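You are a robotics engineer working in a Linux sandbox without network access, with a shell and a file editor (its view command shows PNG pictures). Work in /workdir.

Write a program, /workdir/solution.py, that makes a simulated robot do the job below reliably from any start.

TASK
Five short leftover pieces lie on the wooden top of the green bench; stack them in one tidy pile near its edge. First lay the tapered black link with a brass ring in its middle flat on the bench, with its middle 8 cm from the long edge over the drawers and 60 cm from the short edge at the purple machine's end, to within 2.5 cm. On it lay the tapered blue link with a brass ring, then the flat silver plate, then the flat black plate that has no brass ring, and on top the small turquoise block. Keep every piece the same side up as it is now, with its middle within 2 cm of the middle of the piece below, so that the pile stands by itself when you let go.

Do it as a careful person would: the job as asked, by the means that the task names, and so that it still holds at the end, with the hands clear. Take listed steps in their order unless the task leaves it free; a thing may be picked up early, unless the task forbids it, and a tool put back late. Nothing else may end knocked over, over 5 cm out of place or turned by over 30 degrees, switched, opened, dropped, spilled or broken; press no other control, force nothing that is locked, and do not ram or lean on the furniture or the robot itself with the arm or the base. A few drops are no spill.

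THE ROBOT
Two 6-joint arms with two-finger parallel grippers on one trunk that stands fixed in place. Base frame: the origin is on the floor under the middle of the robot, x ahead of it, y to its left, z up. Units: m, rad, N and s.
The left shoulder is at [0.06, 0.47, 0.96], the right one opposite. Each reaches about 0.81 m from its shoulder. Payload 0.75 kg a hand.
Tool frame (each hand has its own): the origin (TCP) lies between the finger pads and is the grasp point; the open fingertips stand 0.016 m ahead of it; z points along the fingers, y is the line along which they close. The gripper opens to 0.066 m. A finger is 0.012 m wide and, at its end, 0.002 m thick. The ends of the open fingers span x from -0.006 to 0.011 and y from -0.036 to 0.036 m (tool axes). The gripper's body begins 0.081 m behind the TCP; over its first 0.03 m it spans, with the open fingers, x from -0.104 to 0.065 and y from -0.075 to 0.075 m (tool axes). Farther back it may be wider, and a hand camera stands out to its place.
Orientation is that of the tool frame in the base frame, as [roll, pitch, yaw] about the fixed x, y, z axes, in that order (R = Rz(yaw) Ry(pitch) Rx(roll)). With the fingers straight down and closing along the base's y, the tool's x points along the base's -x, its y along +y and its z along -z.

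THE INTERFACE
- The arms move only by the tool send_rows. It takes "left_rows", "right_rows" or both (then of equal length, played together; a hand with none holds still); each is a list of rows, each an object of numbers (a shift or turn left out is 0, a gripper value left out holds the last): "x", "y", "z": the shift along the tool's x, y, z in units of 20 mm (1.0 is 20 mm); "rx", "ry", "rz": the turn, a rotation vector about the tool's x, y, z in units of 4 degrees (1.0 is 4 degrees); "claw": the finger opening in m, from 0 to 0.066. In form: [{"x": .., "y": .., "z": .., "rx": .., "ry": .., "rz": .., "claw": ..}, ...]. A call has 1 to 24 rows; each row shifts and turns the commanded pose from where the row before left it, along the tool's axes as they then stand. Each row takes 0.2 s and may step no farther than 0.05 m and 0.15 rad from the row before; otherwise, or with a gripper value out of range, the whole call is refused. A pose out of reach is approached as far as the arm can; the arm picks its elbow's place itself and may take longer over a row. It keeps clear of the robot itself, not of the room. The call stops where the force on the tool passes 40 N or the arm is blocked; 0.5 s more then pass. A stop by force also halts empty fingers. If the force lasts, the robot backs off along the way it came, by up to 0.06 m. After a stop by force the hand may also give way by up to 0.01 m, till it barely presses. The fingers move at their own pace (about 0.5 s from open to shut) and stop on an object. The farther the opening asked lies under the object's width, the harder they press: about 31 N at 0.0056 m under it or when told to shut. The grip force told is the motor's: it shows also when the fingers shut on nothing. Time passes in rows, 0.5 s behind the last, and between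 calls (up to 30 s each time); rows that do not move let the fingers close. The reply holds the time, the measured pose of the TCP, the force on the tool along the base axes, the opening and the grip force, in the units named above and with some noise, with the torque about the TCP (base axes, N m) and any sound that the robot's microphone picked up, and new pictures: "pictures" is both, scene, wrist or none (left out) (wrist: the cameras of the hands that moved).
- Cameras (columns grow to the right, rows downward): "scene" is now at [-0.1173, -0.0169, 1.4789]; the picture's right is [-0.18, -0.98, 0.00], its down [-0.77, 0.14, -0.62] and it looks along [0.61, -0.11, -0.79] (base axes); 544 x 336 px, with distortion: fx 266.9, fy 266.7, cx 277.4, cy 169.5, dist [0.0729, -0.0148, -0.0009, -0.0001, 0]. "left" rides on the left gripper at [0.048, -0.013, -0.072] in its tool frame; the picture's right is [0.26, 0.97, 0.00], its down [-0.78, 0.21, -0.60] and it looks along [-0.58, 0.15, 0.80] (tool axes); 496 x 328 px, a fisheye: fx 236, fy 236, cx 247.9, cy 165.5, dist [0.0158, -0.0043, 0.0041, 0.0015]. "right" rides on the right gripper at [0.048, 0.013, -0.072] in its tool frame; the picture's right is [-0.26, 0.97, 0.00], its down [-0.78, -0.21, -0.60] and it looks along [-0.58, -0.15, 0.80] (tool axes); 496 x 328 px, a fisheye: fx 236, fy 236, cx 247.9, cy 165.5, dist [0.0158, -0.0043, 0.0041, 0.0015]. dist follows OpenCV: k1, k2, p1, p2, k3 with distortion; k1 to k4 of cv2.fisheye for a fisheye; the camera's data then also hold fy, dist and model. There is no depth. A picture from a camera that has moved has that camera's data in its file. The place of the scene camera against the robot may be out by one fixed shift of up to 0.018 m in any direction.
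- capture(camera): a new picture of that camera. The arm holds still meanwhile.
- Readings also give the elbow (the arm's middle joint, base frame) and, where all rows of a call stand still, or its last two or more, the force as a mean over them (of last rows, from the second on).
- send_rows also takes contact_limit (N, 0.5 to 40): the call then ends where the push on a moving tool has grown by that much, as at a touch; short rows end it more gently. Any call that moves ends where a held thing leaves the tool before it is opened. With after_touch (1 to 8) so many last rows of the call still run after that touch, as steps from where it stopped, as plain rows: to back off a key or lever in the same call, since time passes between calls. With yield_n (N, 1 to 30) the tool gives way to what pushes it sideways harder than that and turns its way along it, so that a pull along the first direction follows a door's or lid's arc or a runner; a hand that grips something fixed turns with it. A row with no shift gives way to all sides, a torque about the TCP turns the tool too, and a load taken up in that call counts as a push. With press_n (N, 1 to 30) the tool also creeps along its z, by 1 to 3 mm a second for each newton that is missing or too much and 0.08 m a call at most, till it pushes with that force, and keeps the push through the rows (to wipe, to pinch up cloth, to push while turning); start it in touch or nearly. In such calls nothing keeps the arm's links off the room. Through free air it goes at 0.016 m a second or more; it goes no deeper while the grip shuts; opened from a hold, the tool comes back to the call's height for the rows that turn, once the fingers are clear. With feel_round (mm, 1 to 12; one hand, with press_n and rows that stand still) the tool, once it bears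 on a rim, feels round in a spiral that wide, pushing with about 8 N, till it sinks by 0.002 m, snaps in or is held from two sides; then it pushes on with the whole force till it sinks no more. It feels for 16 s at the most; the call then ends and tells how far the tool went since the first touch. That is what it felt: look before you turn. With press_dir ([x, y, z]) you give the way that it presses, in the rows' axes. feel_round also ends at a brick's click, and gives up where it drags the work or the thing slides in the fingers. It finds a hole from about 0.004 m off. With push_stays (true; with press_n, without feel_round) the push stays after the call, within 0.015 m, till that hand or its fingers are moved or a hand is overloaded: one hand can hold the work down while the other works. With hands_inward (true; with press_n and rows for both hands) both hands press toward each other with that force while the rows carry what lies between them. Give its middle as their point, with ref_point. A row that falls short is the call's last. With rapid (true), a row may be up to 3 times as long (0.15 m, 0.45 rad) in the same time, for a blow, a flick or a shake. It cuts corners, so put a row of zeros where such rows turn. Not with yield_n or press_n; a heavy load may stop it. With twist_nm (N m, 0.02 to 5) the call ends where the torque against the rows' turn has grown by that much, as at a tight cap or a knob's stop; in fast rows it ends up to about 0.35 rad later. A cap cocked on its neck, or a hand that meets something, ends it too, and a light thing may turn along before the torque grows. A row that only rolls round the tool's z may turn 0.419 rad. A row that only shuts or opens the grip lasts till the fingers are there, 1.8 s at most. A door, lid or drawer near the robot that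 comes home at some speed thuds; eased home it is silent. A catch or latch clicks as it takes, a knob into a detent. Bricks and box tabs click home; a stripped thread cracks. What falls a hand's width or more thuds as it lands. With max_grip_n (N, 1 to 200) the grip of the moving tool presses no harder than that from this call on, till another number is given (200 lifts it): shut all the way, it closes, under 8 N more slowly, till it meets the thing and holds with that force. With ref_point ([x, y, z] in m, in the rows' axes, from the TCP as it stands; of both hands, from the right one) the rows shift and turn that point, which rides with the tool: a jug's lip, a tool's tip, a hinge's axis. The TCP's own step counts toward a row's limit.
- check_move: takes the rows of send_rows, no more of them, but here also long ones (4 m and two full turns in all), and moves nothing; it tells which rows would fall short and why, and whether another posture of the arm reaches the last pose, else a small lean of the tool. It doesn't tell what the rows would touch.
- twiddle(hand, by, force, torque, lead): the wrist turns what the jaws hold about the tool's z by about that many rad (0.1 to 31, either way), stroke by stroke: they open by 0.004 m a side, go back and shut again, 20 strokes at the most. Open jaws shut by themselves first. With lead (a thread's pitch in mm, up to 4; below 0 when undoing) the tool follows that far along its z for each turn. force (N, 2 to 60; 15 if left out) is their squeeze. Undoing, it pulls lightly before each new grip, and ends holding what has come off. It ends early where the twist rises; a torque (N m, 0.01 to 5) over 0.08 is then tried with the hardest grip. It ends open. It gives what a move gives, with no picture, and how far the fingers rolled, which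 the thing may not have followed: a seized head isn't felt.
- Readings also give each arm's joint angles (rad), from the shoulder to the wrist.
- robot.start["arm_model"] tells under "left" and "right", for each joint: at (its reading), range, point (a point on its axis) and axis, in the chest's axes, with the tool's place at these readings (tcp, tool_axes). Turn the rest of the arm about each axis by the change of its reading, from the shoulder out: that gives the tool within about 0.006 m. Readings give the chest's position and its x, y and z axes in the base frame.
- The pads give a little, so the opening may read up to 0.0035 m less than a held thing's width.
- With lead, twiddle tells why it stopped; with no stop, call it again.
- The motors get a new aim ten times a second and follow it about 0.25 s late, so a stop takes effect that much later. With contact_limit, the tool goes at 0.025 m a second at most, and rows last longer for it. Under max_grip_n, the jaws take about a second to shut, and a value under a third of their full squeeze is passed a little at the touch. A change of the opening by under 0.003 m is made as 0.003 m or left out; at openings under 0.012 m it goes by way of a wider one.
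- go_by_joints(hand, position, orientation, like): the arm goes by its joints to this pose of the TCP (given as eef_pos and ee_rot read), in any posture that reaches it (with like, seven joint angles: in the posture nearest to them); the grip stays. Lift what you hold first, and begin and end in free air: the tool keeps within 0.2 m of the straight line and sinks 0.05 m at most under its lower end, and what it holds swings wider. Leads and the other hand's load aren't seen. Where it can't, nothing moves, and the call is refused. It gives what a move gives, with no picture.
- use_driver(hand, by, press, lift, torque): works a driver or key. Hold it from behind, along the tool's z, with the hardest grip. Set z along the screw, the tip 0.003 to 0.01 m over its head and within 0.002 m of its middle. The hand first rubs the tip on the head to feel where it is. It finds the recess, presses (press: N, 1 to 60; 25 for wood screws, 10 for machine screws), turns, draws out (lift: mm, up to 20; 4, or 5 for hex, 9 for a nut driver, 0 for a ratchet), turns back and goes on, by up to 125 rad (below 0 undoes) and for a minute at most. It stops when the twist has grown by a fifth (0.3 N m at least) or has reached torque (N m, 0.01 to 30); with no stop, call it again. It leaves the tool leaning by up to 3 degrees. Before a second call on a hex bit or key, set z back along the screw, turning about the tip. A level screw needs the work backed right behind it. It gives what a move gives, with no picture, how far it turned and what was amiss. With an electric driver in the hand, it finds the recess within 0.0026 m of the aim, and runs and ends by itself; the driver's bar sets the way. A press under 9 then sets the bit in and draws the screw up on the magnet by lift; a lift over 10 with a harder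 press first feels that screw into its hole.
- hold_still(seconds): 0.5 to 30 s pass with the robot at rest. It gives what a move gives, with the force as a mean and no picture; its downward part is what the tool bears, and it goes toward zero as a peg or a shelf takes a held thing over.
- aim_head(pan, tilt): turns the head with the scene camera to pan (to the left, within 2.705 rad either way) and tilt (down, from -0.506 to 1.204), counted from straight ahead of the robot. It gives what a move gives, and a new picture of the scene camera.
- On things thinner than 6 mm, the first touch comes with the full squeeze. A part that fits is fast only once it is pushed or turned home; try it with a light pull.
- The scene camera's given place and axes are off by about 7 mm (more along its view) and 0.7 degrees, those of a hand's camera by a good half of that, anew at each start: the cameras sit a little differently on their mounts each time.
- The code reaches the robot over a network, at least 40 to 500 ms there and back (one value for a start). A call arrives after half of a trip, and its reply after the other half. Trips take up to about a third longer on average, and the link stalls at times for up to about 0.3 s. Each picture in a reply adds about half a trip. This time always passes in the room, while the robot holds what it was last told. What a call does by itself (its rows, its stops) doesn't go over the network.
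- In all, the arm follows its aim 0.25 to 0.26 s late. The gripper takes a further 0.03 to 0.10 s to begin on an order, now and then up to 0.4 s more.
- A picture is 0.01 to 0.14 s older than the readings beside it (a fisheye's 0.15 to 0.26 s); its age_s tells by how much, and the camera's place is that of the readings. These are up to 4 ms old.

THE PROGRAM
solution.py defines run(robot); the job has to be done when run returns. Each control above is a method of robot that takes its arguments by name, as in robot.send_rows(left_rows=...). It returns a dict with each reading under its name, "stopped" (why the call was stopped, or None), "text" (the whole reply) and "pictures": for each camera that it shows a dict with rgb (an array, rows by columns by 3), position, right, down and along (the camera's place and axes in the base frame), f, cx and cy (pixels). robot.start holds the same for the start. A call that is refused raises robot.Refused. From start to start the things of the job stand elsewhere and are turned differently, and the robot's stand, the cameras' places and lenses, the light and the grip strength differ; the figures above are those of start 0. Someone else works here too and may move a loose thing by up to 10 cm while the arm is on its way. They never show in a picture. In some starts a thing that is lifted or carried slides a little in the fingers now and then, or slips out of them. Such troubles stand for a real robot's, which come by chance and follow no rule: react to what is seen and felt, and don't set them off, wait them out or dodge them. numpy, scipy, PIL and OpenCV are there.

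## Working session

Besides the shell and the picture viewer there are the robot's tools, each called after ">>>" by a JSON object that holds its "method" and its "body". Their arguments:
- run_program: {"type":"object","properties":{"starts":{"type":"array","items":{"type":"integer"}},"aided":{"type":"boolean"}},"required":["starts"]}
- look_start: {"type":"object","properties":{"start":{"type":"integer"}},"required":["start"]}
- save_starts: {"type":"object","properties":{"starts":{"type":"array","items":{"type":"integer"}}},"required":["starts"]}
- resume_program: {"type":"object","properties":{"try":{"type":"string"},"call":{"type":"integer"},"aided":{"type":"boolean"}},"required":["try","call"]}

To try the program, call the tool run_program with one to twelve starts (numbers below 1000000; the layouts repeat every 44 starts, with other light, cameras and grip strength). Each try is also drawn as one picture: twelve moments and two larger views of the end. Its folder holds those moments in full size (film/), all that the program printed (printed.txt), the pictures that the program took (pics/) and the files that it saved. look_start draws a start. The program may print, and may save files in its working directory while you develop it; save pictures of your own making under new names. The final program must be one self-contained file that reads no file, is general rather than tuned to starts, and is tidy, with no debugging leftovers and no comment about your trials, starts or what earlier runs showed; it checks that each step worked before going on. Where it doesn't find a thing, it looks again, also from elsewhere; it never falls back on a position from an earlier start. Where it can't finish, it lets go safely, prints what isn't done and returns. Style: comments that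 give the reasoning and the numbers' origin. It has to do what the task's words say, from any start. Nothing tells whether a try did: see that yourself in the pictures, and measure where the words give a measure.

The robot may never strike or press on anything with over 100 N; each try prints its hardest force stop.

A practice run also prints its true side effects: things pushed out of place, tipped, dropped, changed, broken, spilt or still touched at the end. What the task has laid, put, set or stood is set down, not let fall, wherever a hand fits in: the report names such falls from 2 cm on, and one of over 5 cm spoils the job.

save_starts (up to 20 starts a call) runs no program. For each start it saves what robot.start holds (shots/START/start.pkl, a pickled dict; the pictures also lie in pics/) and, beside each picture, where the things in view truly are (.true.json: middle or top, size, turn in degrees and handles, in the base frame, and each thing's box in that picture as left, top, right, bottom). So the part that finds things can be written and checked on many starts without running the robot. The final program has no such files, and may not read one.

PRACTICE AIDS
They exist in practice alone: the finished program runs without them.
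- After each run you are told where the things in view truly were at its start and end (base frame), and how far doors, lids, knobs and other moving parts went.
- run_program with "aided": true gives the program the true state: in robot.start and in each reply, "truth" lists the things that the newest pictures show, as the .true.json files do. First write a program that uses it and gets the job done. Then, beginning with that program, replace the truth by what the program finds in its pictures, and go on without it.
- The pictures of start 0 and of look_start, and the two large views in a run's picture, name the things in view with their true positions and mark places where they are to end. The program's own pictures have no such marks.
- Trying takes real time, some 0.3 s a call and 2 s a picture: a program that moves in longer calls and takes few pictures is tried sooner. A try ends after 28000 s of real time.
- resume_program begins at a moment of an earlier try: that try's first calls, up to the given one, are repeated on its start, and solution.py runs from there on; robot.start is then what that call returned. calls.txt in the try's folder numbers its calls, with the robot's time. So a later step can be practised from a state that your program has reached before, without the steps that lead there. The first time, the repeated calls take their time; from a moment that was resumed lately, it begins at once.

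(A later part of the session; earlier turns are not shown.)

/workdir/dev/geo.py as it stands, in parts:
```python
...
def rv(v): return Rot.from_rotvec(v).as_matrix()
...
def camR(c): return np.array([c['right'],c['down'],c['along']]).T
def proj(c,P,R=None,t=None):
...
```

View /workdir/pics/a.png

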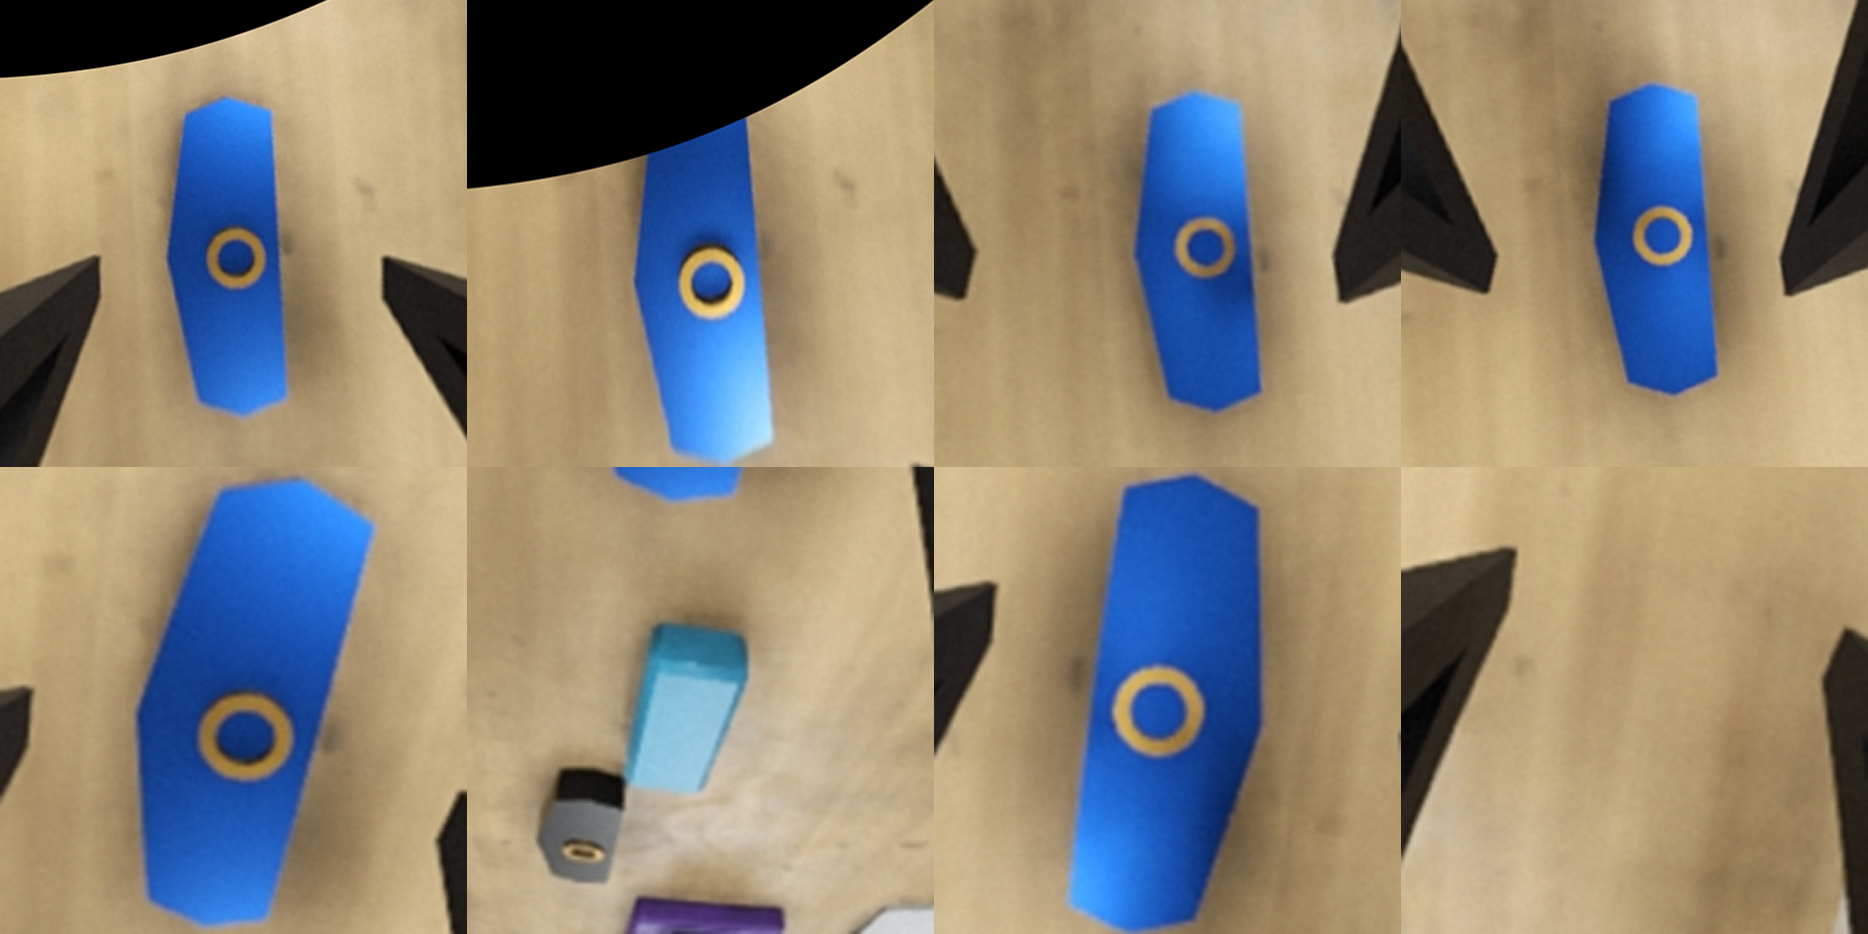

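```bash
cd /workdir; cat > dev/truth.py <<'E'
import json,pickle,numpy as np
def layout(s):
    th={}
    for c in ['scene','left','right']:
        for t in json.load(open(f'/workdir/shots/{s}/pics/000_{c}.true.json'))['things']:
            th[(t['name'],tuple(t['centre']))]=t
    return label(th.values())
def label(things):
    things=list(things)
    b=[t for t in things if t['name']=='wheel bench'][0]
    out={'front':b['centre'][0]-0.344,'end':b['centre'][1]-0.8}
    links=sorted([t for t in things if t['name']=='rocker link'],key=lambda t:t['centre'][1])
    for k,t in zip(('black link','blue link'),links): out[k]=(*t['centre'][:2],np.radians(t['yaw']))
    for t in things:
        if t['name']=='brake adapter': out['silver plate' if abs(t['yaw']-90)<20 else 'black plate']=(*t['centre'][:2],np.radians(t['yaw']))
        if t['name']=='hose block': out['turquoise block']=(*t['centre'][:2],np.radians(t['yaw']))
    return out
E
cat > dev/a3.py <<'E'
import sys; sys.path.insert(0,'dev')
from truth import *
def need(x,y,yaw,z,sy,lim=0.585):
    S=np.array([0.06,sy,0.96]); u=np.array([np.cos(yaw),np.sin(yaw),0]); v=np.array([-u[1],u[0],0])
    best=None
    for side in (0,5,10,15,20,25,30):
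      for t in range(0,50,5):
        for a in (1,-1):
          for b in (1,-1):
            T,Sd=np.radians(t),np.radians(side)
            d=(np.cos(T)*(np.cos(Sd)*np.array([0,0,1])+b*np.sin(Sd)*v)+a*np.sin(T)*u)
            if np.linalg.norm(np.array([x,y,z])+0.2*d-S)<lim: return f'{t:2d}/{side:<2d}'
    return ' --  '
for s in range(20):
    L=layout(s); o=f"{s:2d} {L['front']:.2f} {L['end']:.2f} goal "
    o+=need(L['front']+.08,L['end']+.6,np.pi/2,0.99,0.47)+' '+need(L['front']+.08,L['end']+.6,np.pi/2,0.99,-0.47)
    for k in ('black link','blue link','silver plate','black plate','turquoise block'):
        o+=' | '+need(*L[k],0.95,0.47)+' '+need(*L[k],0.95,-0.47)
    print(o)
for k in ('black link','blue link','silver plate','black plate','turquoise block'):
    A=np.array([[layout(s)[k][0]-layout(s)['front'],layout(s)[k][1]-layout(s)['end']] for s in range(20)])
    print(k,A.min(0).round(3),A.max(0).round(3))
E
python3 dev/a3.py
```

```text
 0 0.35 -0.60 goal 25/0  25/0  | 45/10 40/0  |  0/0   --   |  --    0/0  |  0/0   --   | 35/0   --  
 1 0.30 -0.60 goal 15/0  15/0  | 25/0   0/0  |  0/0  45/15 |  --    0/0  |  0/0   --   | 40/10  --  
 2 0.30 -0.55 goal  0/0  25/0  |  0/0  45/0  |  0/0   --   |  --    0/0  |  0/0   --   | 30/0   --  
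 3 0.25 -0.55 goal  0/0  15/0  |  5/0  10/0  |  0/0   --   | 45/30  0/0  |  0/0   --   | 30/0  45/20
 4 0.30 -0.55 goal  0/0  25/0  | 35/0  20/0  |  0/0  45/30 |  --    0/0  |  5/0   --   | 15/0  45/30
 5 0.35 -0.50 goal  0/0  45/5  | 20/0  45/0  |  0/0   --   |  --   15/0  |  0/0   --   | 15/0   --  
 6 0.35 -0.50 goal  0/0  45/5  |  5/0  10/0  |  0/0   --   |  --   10/0  |  0/0   --   | 40/20  --  
 7 0.25 -0.75 goal 45/0   0/0  | 45/0   0/0  |  0/0  10/0  |  --    0/0  |  0/0   --   | 45/25  0/0 
 8 0.30 -0.55 goal  0/0  25/0  |  5/0  20/0  | 15/0  45/15 |  --    0/0  |  0/0   --   | 35/0   --  
 9 0.25 -0.65 goal 15/0   0/0  | 20/0   0/0  |  0/0   --   |  --    0/0  | 10/0  45/15 |  --   40/0 
10 0.30 -0.50 goal  0/0  40/0  |  0/0  45/0  |  0/0   --   | 35/0   0/0  |  0/0   --   | 40/0   --  
11 0.25 -0.65 goal 15/0   0/0  | 35/0   0/0  |  0/0  40/0  | 45/20  0/0  |  0/0  35/30 |  --   35/0 
12 0.35 -0.55 goal 10/0  35/0  |  0/0   --   |  0/0   --   | 45/20  5/0  |  0/0   --   |  0/0   --  
13 0.25 -0.65 goal 15/0   0/0  | 45/0   5/0  |  0/0  45/0  |  --    0/0  |  0/0   --   |  --   20/0 
14 0.30 -0.55 goal  0/0  25/0  |  0/0  10/0  |  0/0  45/0  |  --    0/0  |  0/0   --   | 15/0   --  
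15 0.25 -0.55 goal  0/0  15/0  | 20/0   0/0  |  0/0  45/20 |  --    0/0  |  0/0   --   | 45/0   --  
16 0.30 -0.60 goal 15/0  15/0  | 35/0  30/0  |  0/0  45/0  | 45/0   0/0  |  0/0   --   | 25/0   --  
17 0.25 -0.75 goal 45/0   0/0  |  --    0/0  |  0/0  35/0  |  --    0/0  |  0/0  30/25 |  --   15/0 
18 0.25 -0.75 goal 45/0   0/0  |  --    0/0  | 25/0  20/0  |  --    0/0  |  0/0  30/25 | 45/25 15/0 
19 0.30 -0.50 goal  0/0  40/0  | 20/0  45/0  |  0/0   --   | 40/0   0/0  |  0/0   --   | 45/25  --  
black link [0.013 0.467] [0.201 0.703]
blue link [0.032 0.631] [0.222 0.855]
silver plate [0.029 0.243] [0.186 0.527]
black plate [0.04  0.717] [0.26 1.  ]
turquoise block [0.146 0.538] [0.358 0.814]
```

```bash
cd /workdir; cat > dev/a4.py <<'E'
import sys; sys.path.insert(0,'dev')
from truth import *
from geo import *
from scipy.optimize import least_squares
np.set_printoptions(precision=1,suppress=True,linewidth=170)
names=('black link','blue link','silver plate','black plate','turquoise block')
tiles={k:[] for k in names}
for s in range(20):
    L=layout(s); d=pickle.load(open(f'shots/{s}/start.pkl','rb'))
    for cam in ('scene','left','right'):
        c=d['pictures'][cam]
        T=json.load(open(f'shots/{s}/pics/000_{cam}.true.json'))['things']
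        for t in T:
            for k in names:
                if tuple(t['centre'][:2])==L[k][:2] and 'box' in t:
                    b=t['box']; cx,cy=(b[0]+b[2])/2,(b[1]+b[3])/2; w=int(max(b[2]-b[0],b[3]-b[1])*1.3)+4
                    tiles[k].append(cv2.resize(cv2.getRectSubPix(c['rgb'],(w,w),(cx,cy)),(76,76),interpolation=cv2.INTER_CUBIC))
        if cam=='scene':
            obs=[t for t in T if 'size' in t and 'box' in t and t['name']!='red spoke key']
            def res(x):
                R=rv(x[3:])@camR(c); p=c['position']+x[:3]; r=[]
                for t in obs:
                    if t['name']=='wheel bench':continue
                    C=np.array([[a,b,e] for a in(-.5,.5) for b in(-.5,.5) for e in(-.5,.5)])*t['size']@rv([0,0,np.radians(t['yaw'])]).T+t['centre']
                    uv=proj(c,C,R,p); r+=list(np.r_[uv.min(0),uv.max(0)]+0.5-t['box'])
                return np.r_[np.array(r)/0.4,x[:3]/0.015,x[3:]/0.012]
            f=least_squares(res,np.zeros(6)); print(s,len(obs),f.x[:3]*1e3,np.degrees(f.x[3:]),np.abs(res(np.zeros(6))[:-6]*.4).mean().round(2),np.abs(f.fun[:-6]*.4).mean().round(2))
rows=[]
for k in names:
    t=tiles[k]; t=t+[np.zeros((76,76,3),np.uint8)]*52
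    rows+=[np.hstack(t[:26]),np.hstack(t[26:52])]
cv2.imwrite('pics/a.png',np.vstack(rows)[...,::-1])
E
python3 dev/a4.py
```

```text
0 7 [ 162.9 -125.4   82.6] [ 6.4 12.7  4. ] 5.35 3.91
1 6 [ -9.9  -7.3 -21.1] [ 1.4 -2.2 -0.6] 2.06 1.7
2 7 [  5.1 -16.9  22.4] [1.4 2.  0.1] 2.31 1.45
3 6 [-10.7  21.7   2.3] [-0.2 -0.1 -1.2] 3.34 1.42
4 6 [-26.9  -3.2 -22.5] [ 0.3 -0.2  1. ] 6.79 0.55
5 6 [-17.5  10.8  14.3] [-2.  -0.2 -0.8] 2.68 1.04
6 6 [-7.4 -2.2 -5.1] [-1.8  1.   0.3] 5.41 0.86
7 7 [ 0.8 -5.9 15.9] [ 1.1  1.2 -0.3] 3.01 2.02
8 7 [ 3.8 -7.9 -8. ] [-0.2 -0.3  0.6] 1.91 1.49
9 7 [  1.4 -11.9   2.3] [0.8 0.7 0.3] 1.91 1.43
10 6 [-8.3 11.  -3.2] [0.4 0.5 0.1] 4.04 0.41
11 7 [   9.  -113.4   45.7] [7.2 3.  3.4] 6.11 6.1
12 6 [-16.1  20.4   0.7] [-1.1 -0.6 -0.1] 2.82 0.7
13 7 [  80.2 -122.7   49. ] [5.9 8.3 3.4] 8.39 3.83
14 7 [ 0.4 -3.8 -3.6] [1.4 0.8 0. ] 4.43 1.51
15 7 [ 25.3 -42.3   0.6] [2.6 2.4 0.5] 4.29 2.04
16 7 [ -2.9 -25.4   6. ] [ 0.9  1.4 -0.1] 4.01 1.04
17 7 [  1.9 -39.1   9.9] [ 1.8  0.7 -0.4] 4.6 0.86
18 7 [  3.7 -23.9  -1.7] [ 1.  -0.3  0.1] 3.12 1.07
19 6 [15.5 22.  -9.5] [-2.   0.1 -1.1] 2.97 0.96
```

View /workdir/pics/a.png

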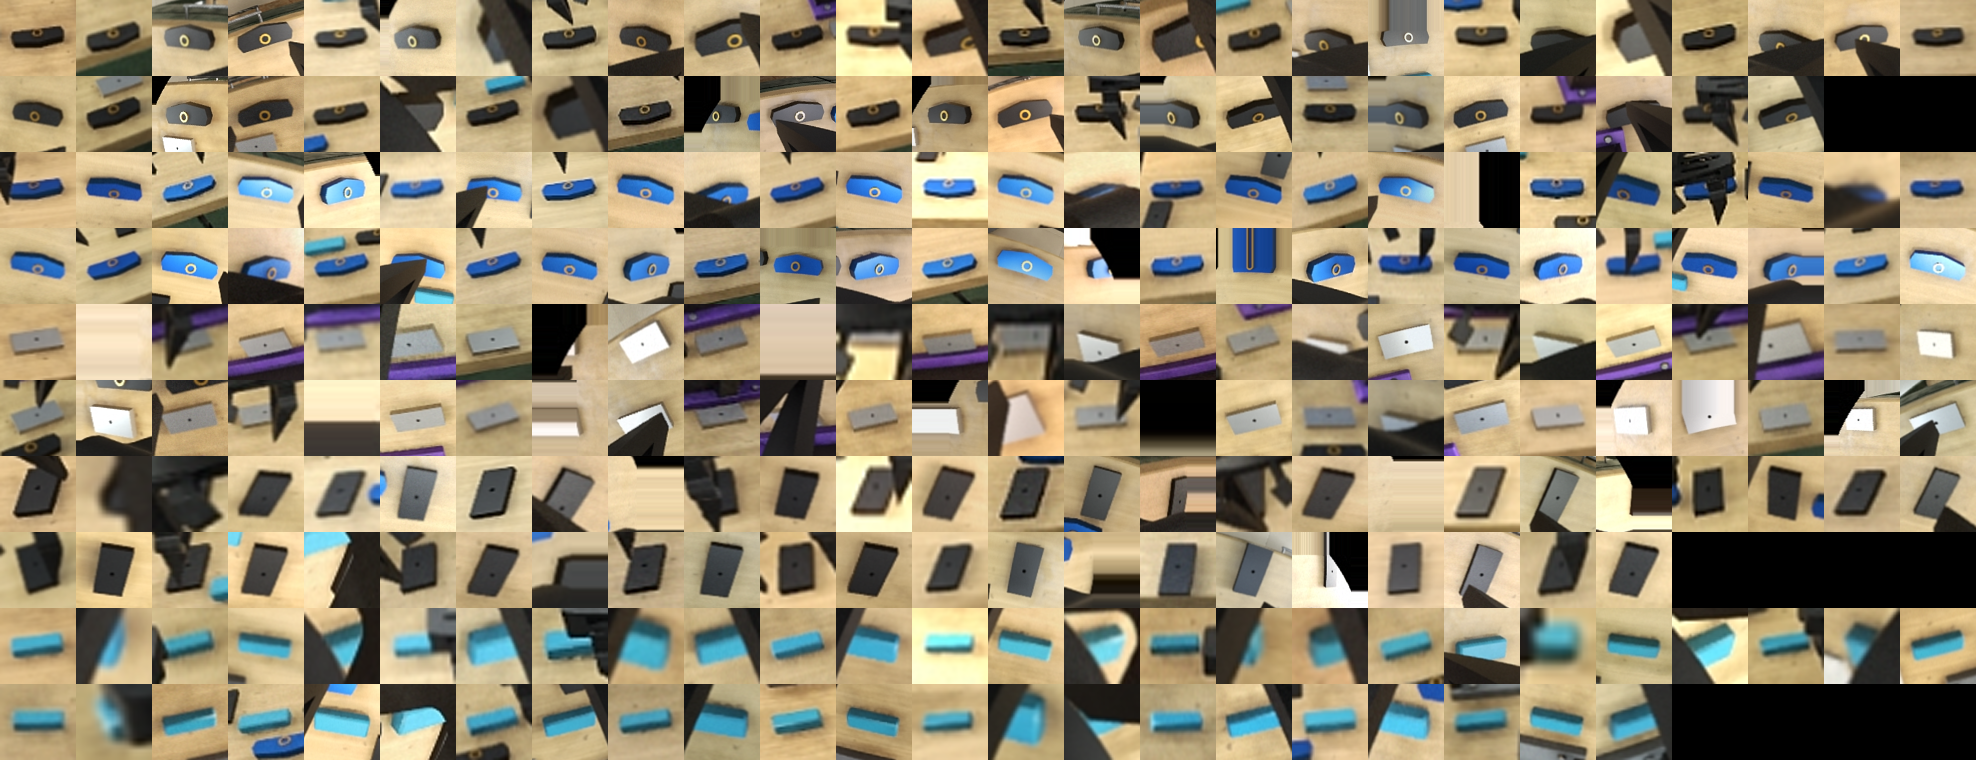

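```bash
cd /workdir; cat > dev/explib.py <<'E'
import pickle, numpy as np
from scipy.spatial.transform import Rotation as Rot
def Rx(a): c,s=np.cos(a),np.sin(a); return np.array([[1,0,0],[0,c,-s],[0,s,c]])
def Ry(a): c,s=np.cos(a),np.sin(a); return np.array([[c,0,s],[0,1,0],[-s,0,c]])
def Rz(a): c,s=np.cos(a),np.sin(a); return np.array([[c,-s,0],[s,c,0],[0,0,1]])
D=np.diag([-1.,1,-1])
LOG=[]
class Arm:
    def __init__(s,robot,h):
        s.robot,s.h=robot,h
        m=robot.start['arm_model'][h]; pt=np.array(m['point'])
        s.S=pt[1]+[0,0,0.96]; s.L=[np.linalg.norm(pt[3]-pt[1]),np.linalg.norm(pt[5]-pt[3]),np.linalg.norm(np.array(m['tcp'])-pt[5])]
        s.read(robot.start); s.cmd=(s.p,s.R)
    def read(s,r):
        s.r=r; s.p=np.array(r[s.h+'_eef_pos']); s.R=Rot.from_euler('xyz',r[s.h+'_ee_rot']).as_matrix(); s.q=s.ik(s.p,s.R)
    def fk(s,q):
        A=Rz(q[0])@Ry(q[1]); B=A@Ry(q[2]); R=B@Rz(q[3])@Ry(q[4])@Rz(q[5])
        return s.S+s.L[0]*A[:,2]+s.L[1]*B[:,2]+s.L[2]*R[:,2],R
    def ik(s,p,R):
        w=p-s.L[2]*R[:,2]-s.S; d=np.linalg.norm(w); a,b=s.L[:2]
        c=(d*d-a*a-b*b)/(2*a*b)
        if c>1: return None
        e=np.arccos(c); h=np.arctan2(w[1],w[0]); u=np.arccos(w[2]/d)-np.arctan2(b*np.sin(e),a+b*np.cos(e))
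        W=(Rz(h)@Ry(u+e)).T@R
        return np.array([h,u,e,np.arctan2(W[1,2],W[0,2]),np.arccos(W[2,2]),np.arctan2(W[2,1],-W[2,0])])
    def send(s,poses,tag='',claw=None,**kw):
        rows=[];p0,R0=s.cmd
        for p,R in poses:
            d=R0.T@(p-p0)/0.02; w=Rot.from_matrix(R0.T@R).as_rotvec(degrees=True)/4
            rows.append(dict(x=d[0],y=d[1],z=d[2],rx=w[0],ry=w[1],rz=w[2])); p0,R0=p,R
        if claw is not None: rows[0]['claw']=claw
        while len(rows)>24:
            s.robot.send_rows(**{s.h+'_rows':rows[:24]}); rows=rows[24:]
        q0=s.q
        r=s.robot.send_rows(**{s.h+'_rows':rows},**kw); s.cmd=(p0,R0); s.read(r)
        LOG.append(dict(h=s.h,tag=tag,r=r,qc=s.ik(p0,R0),q=s.q,q0=q0,cmd=s.cmd))
        if r['stopped']: print('STOP',tag,r['stopped'])
        return r
    def joints(s,q1,**kw):
        q0=s.ik(*s.cmd); n=int(max(np.abs(q1-q0).sum()/0.13,np.abs(q1-q0)[:3].sum()/0.07))+1
        return s.send([s.fk(q0+(q1-q0)*(i+1)/n) for i in range(n)],**kw)
    def line(s,p,R,step=0.025,**kw):
        p=np.array(p,float);p0,R0=s.cmd; w=Rot.from_matrix(R0.T@R).as_rotvec()
        n=int(max(np.linalg.norm(p-p0)/step,np.linalg.norm(w)/0.12))+1
        return s.send([(p0+(p-p0)*(i+1)/n,R0@Rot.from_rotvec(w*(i+1)/n).as_matrix()) for i in range(n)],**kw)
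    def sync(s,p,R):
        q0=s.q
        r=s.robot.go_by_joints(hand=s.h,position=list(p),orientation=list(Rot.from_matrix(R).as_euler('xyz')),like=s.r[s.h+'_joint angles'])
        s.cmd=(np.array(p,float),R); s.read(r); LOG.append(dict(h=s.h,tag='sync',r=r,qc=s.ik(*s.cmd),q=s.q,q0=q0,cmd=s.cmd)); return r
    def park(s,**kw):
        sg=np.sign(s.S[1]); return s.joints(s.ik(np.array([0.23,sg*0.70,1.13]),Rz(sg*0.9)@D),tag='park',**kw)
def grasp_R(yaw,lean): return Rz(yaw)@Ry(lean)@D
def label(things):
    things=list(things)
    b=[t for t in things if t['name']=='wheel bench'][0]
    out={'front':b['centre'][0]-0.344,'end':b['centre'][1]-0.8}
    links=sorted([t for t in things if t['name']=='rocker link'],key=lambda t:t['centre'][1])
    for k,t in zip(('black link','blue link'),links): out[k]=(*t['centre'][:2],np.radians(t['yaw']))
    for t in things:
        if t['name']=='brake adapter': out['silver plate' if abs(t['yaw']-90)<20 else 'black plate']=(*t['centre'][:2],np.radians(t['yaw']))
        if t['name']=='hose block': out['turquoise block']=(*t['centre'][:2],np.radians(t['yaw']))
    return out
E
cat > dev/exp2.py <<'E'
def run(robot):
    A={h:Arm(robot,h) for h in('left','right')}
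    LOG.append(dict(h=None,tag='start',r=robot.start))
    for a in A.values():
        r=a.sync(a.p+[0,0,0.05],D); print(r['text'][:200], (a.p-a.cmd[0]).round(4))
        a.park()
    th={}
    for pan,tilt in[(0.55,0.8),(-0.5,0.8),(0,0.8)]:
        r=robot.aim_head(pan=pan,tilt=tilt);LOG.append(dict(h=None,tag='head',r=r))
        for t in r['truth']: th[(t['name'],tuple(t['centre']))]=t
    L=label(th.values()); LOG[0]['L']=L
    T=[(k,L[k]) for k in ('black link','blue link','silver plate','black plate','turquoise block')]+[('goal',(L['front']+.08,L['end']+.6,np.pi/2))]
    for h,a in A.items():
        for k,(x,y,yaw) in T:
            best=None
            for lean in np.radians([0,10,20,30,40]):
                for f in (0,np.pi):
                    R=grasp_R(yaw+f,lean); q=a.ik(np.array([x,y,1.02]),R)
                    if q is not None and q[2]>0.4 and abs(q[5])<2.9 and best is None: best=R
            if best is None or (k=='silver plate' and h=='left'): continue
            R=best; P=np.array([x,y,1.02])
            a.joints(a.ik(P+[0,0,0.10]+(a.S-P)*[.15,.15,0],R),tag='over')
            a.line(P,R,tag=k,pictures='wrist')
            a.line(P-[0,0,0.05],R,tag=k,pictures='wrist')
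            a.line(P-[0,0,0.02],R,tag='up')
            a.line(P+[0,0,0.10]+(a.S-P)*[.15,.15,0],R,tag='up')
        a.park()
    pickle.dump(LOG,open('log.pkl','wb'))
E
cat dev/explib.py dev/exp2.py > solution.py; python3 - <<'E'
import sys; sys.path.insert(0,'/workdir/dev')
from explib import *
class R: start=pickle.load(open('/workdir/shots/0/start.pkl','rb'))
for h in('left','right'):
    a=Arm(R,h); print(a.L,a.q,R.start[h+'_joint angles'],a.fk(a.q)[0]-a.p,np.abs(a.fk(a.q)[1]-a.R).max())
print(grasp_R(np.pi/2,0.5))
E
```

```text
[np.float64(0.3058237564349768), np.float64(0.3000520954767688), np.float64(0.19981213676851564)] [-6.92409538e-01  2.62894613e-01  1.25460172e+00 -3.68865702e-05
  1.63446265e+00 -6.92792669e-01] [0.693, 0.068, 0.0, 1.45, 0.0, 1.635, 0.691] [ 0.00000000e+00 -5.55111512e-17  0.00000000e+00] 3.3306690738754696e-16
[np.float64(0.30582509707347433), np.float64(0.2999675149078646), np.float64(0.19965665528601848)] [-5.77323900e-01  2.40096400e-01  1.33321208e+00 -1.31231324e-03
  1.60801039e+00 -5.77403898e-01] [-0.579, 0.044, 0.0, 1.529, -0.002, 1.609, -0.578] [-5.55111512e-17  0.00000000e+00  0.00000000e+00] 1.8350121769317163e-16
[[-5.37364338e-17 -1.00000000e+00 -2.93563476e-17]
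 [-8.77582562e-01  6.12323400e-17 -4.79425539e-01]
 [ 4.79425539e-01  0.00000000e+00 -8.77582562e-01]]
```

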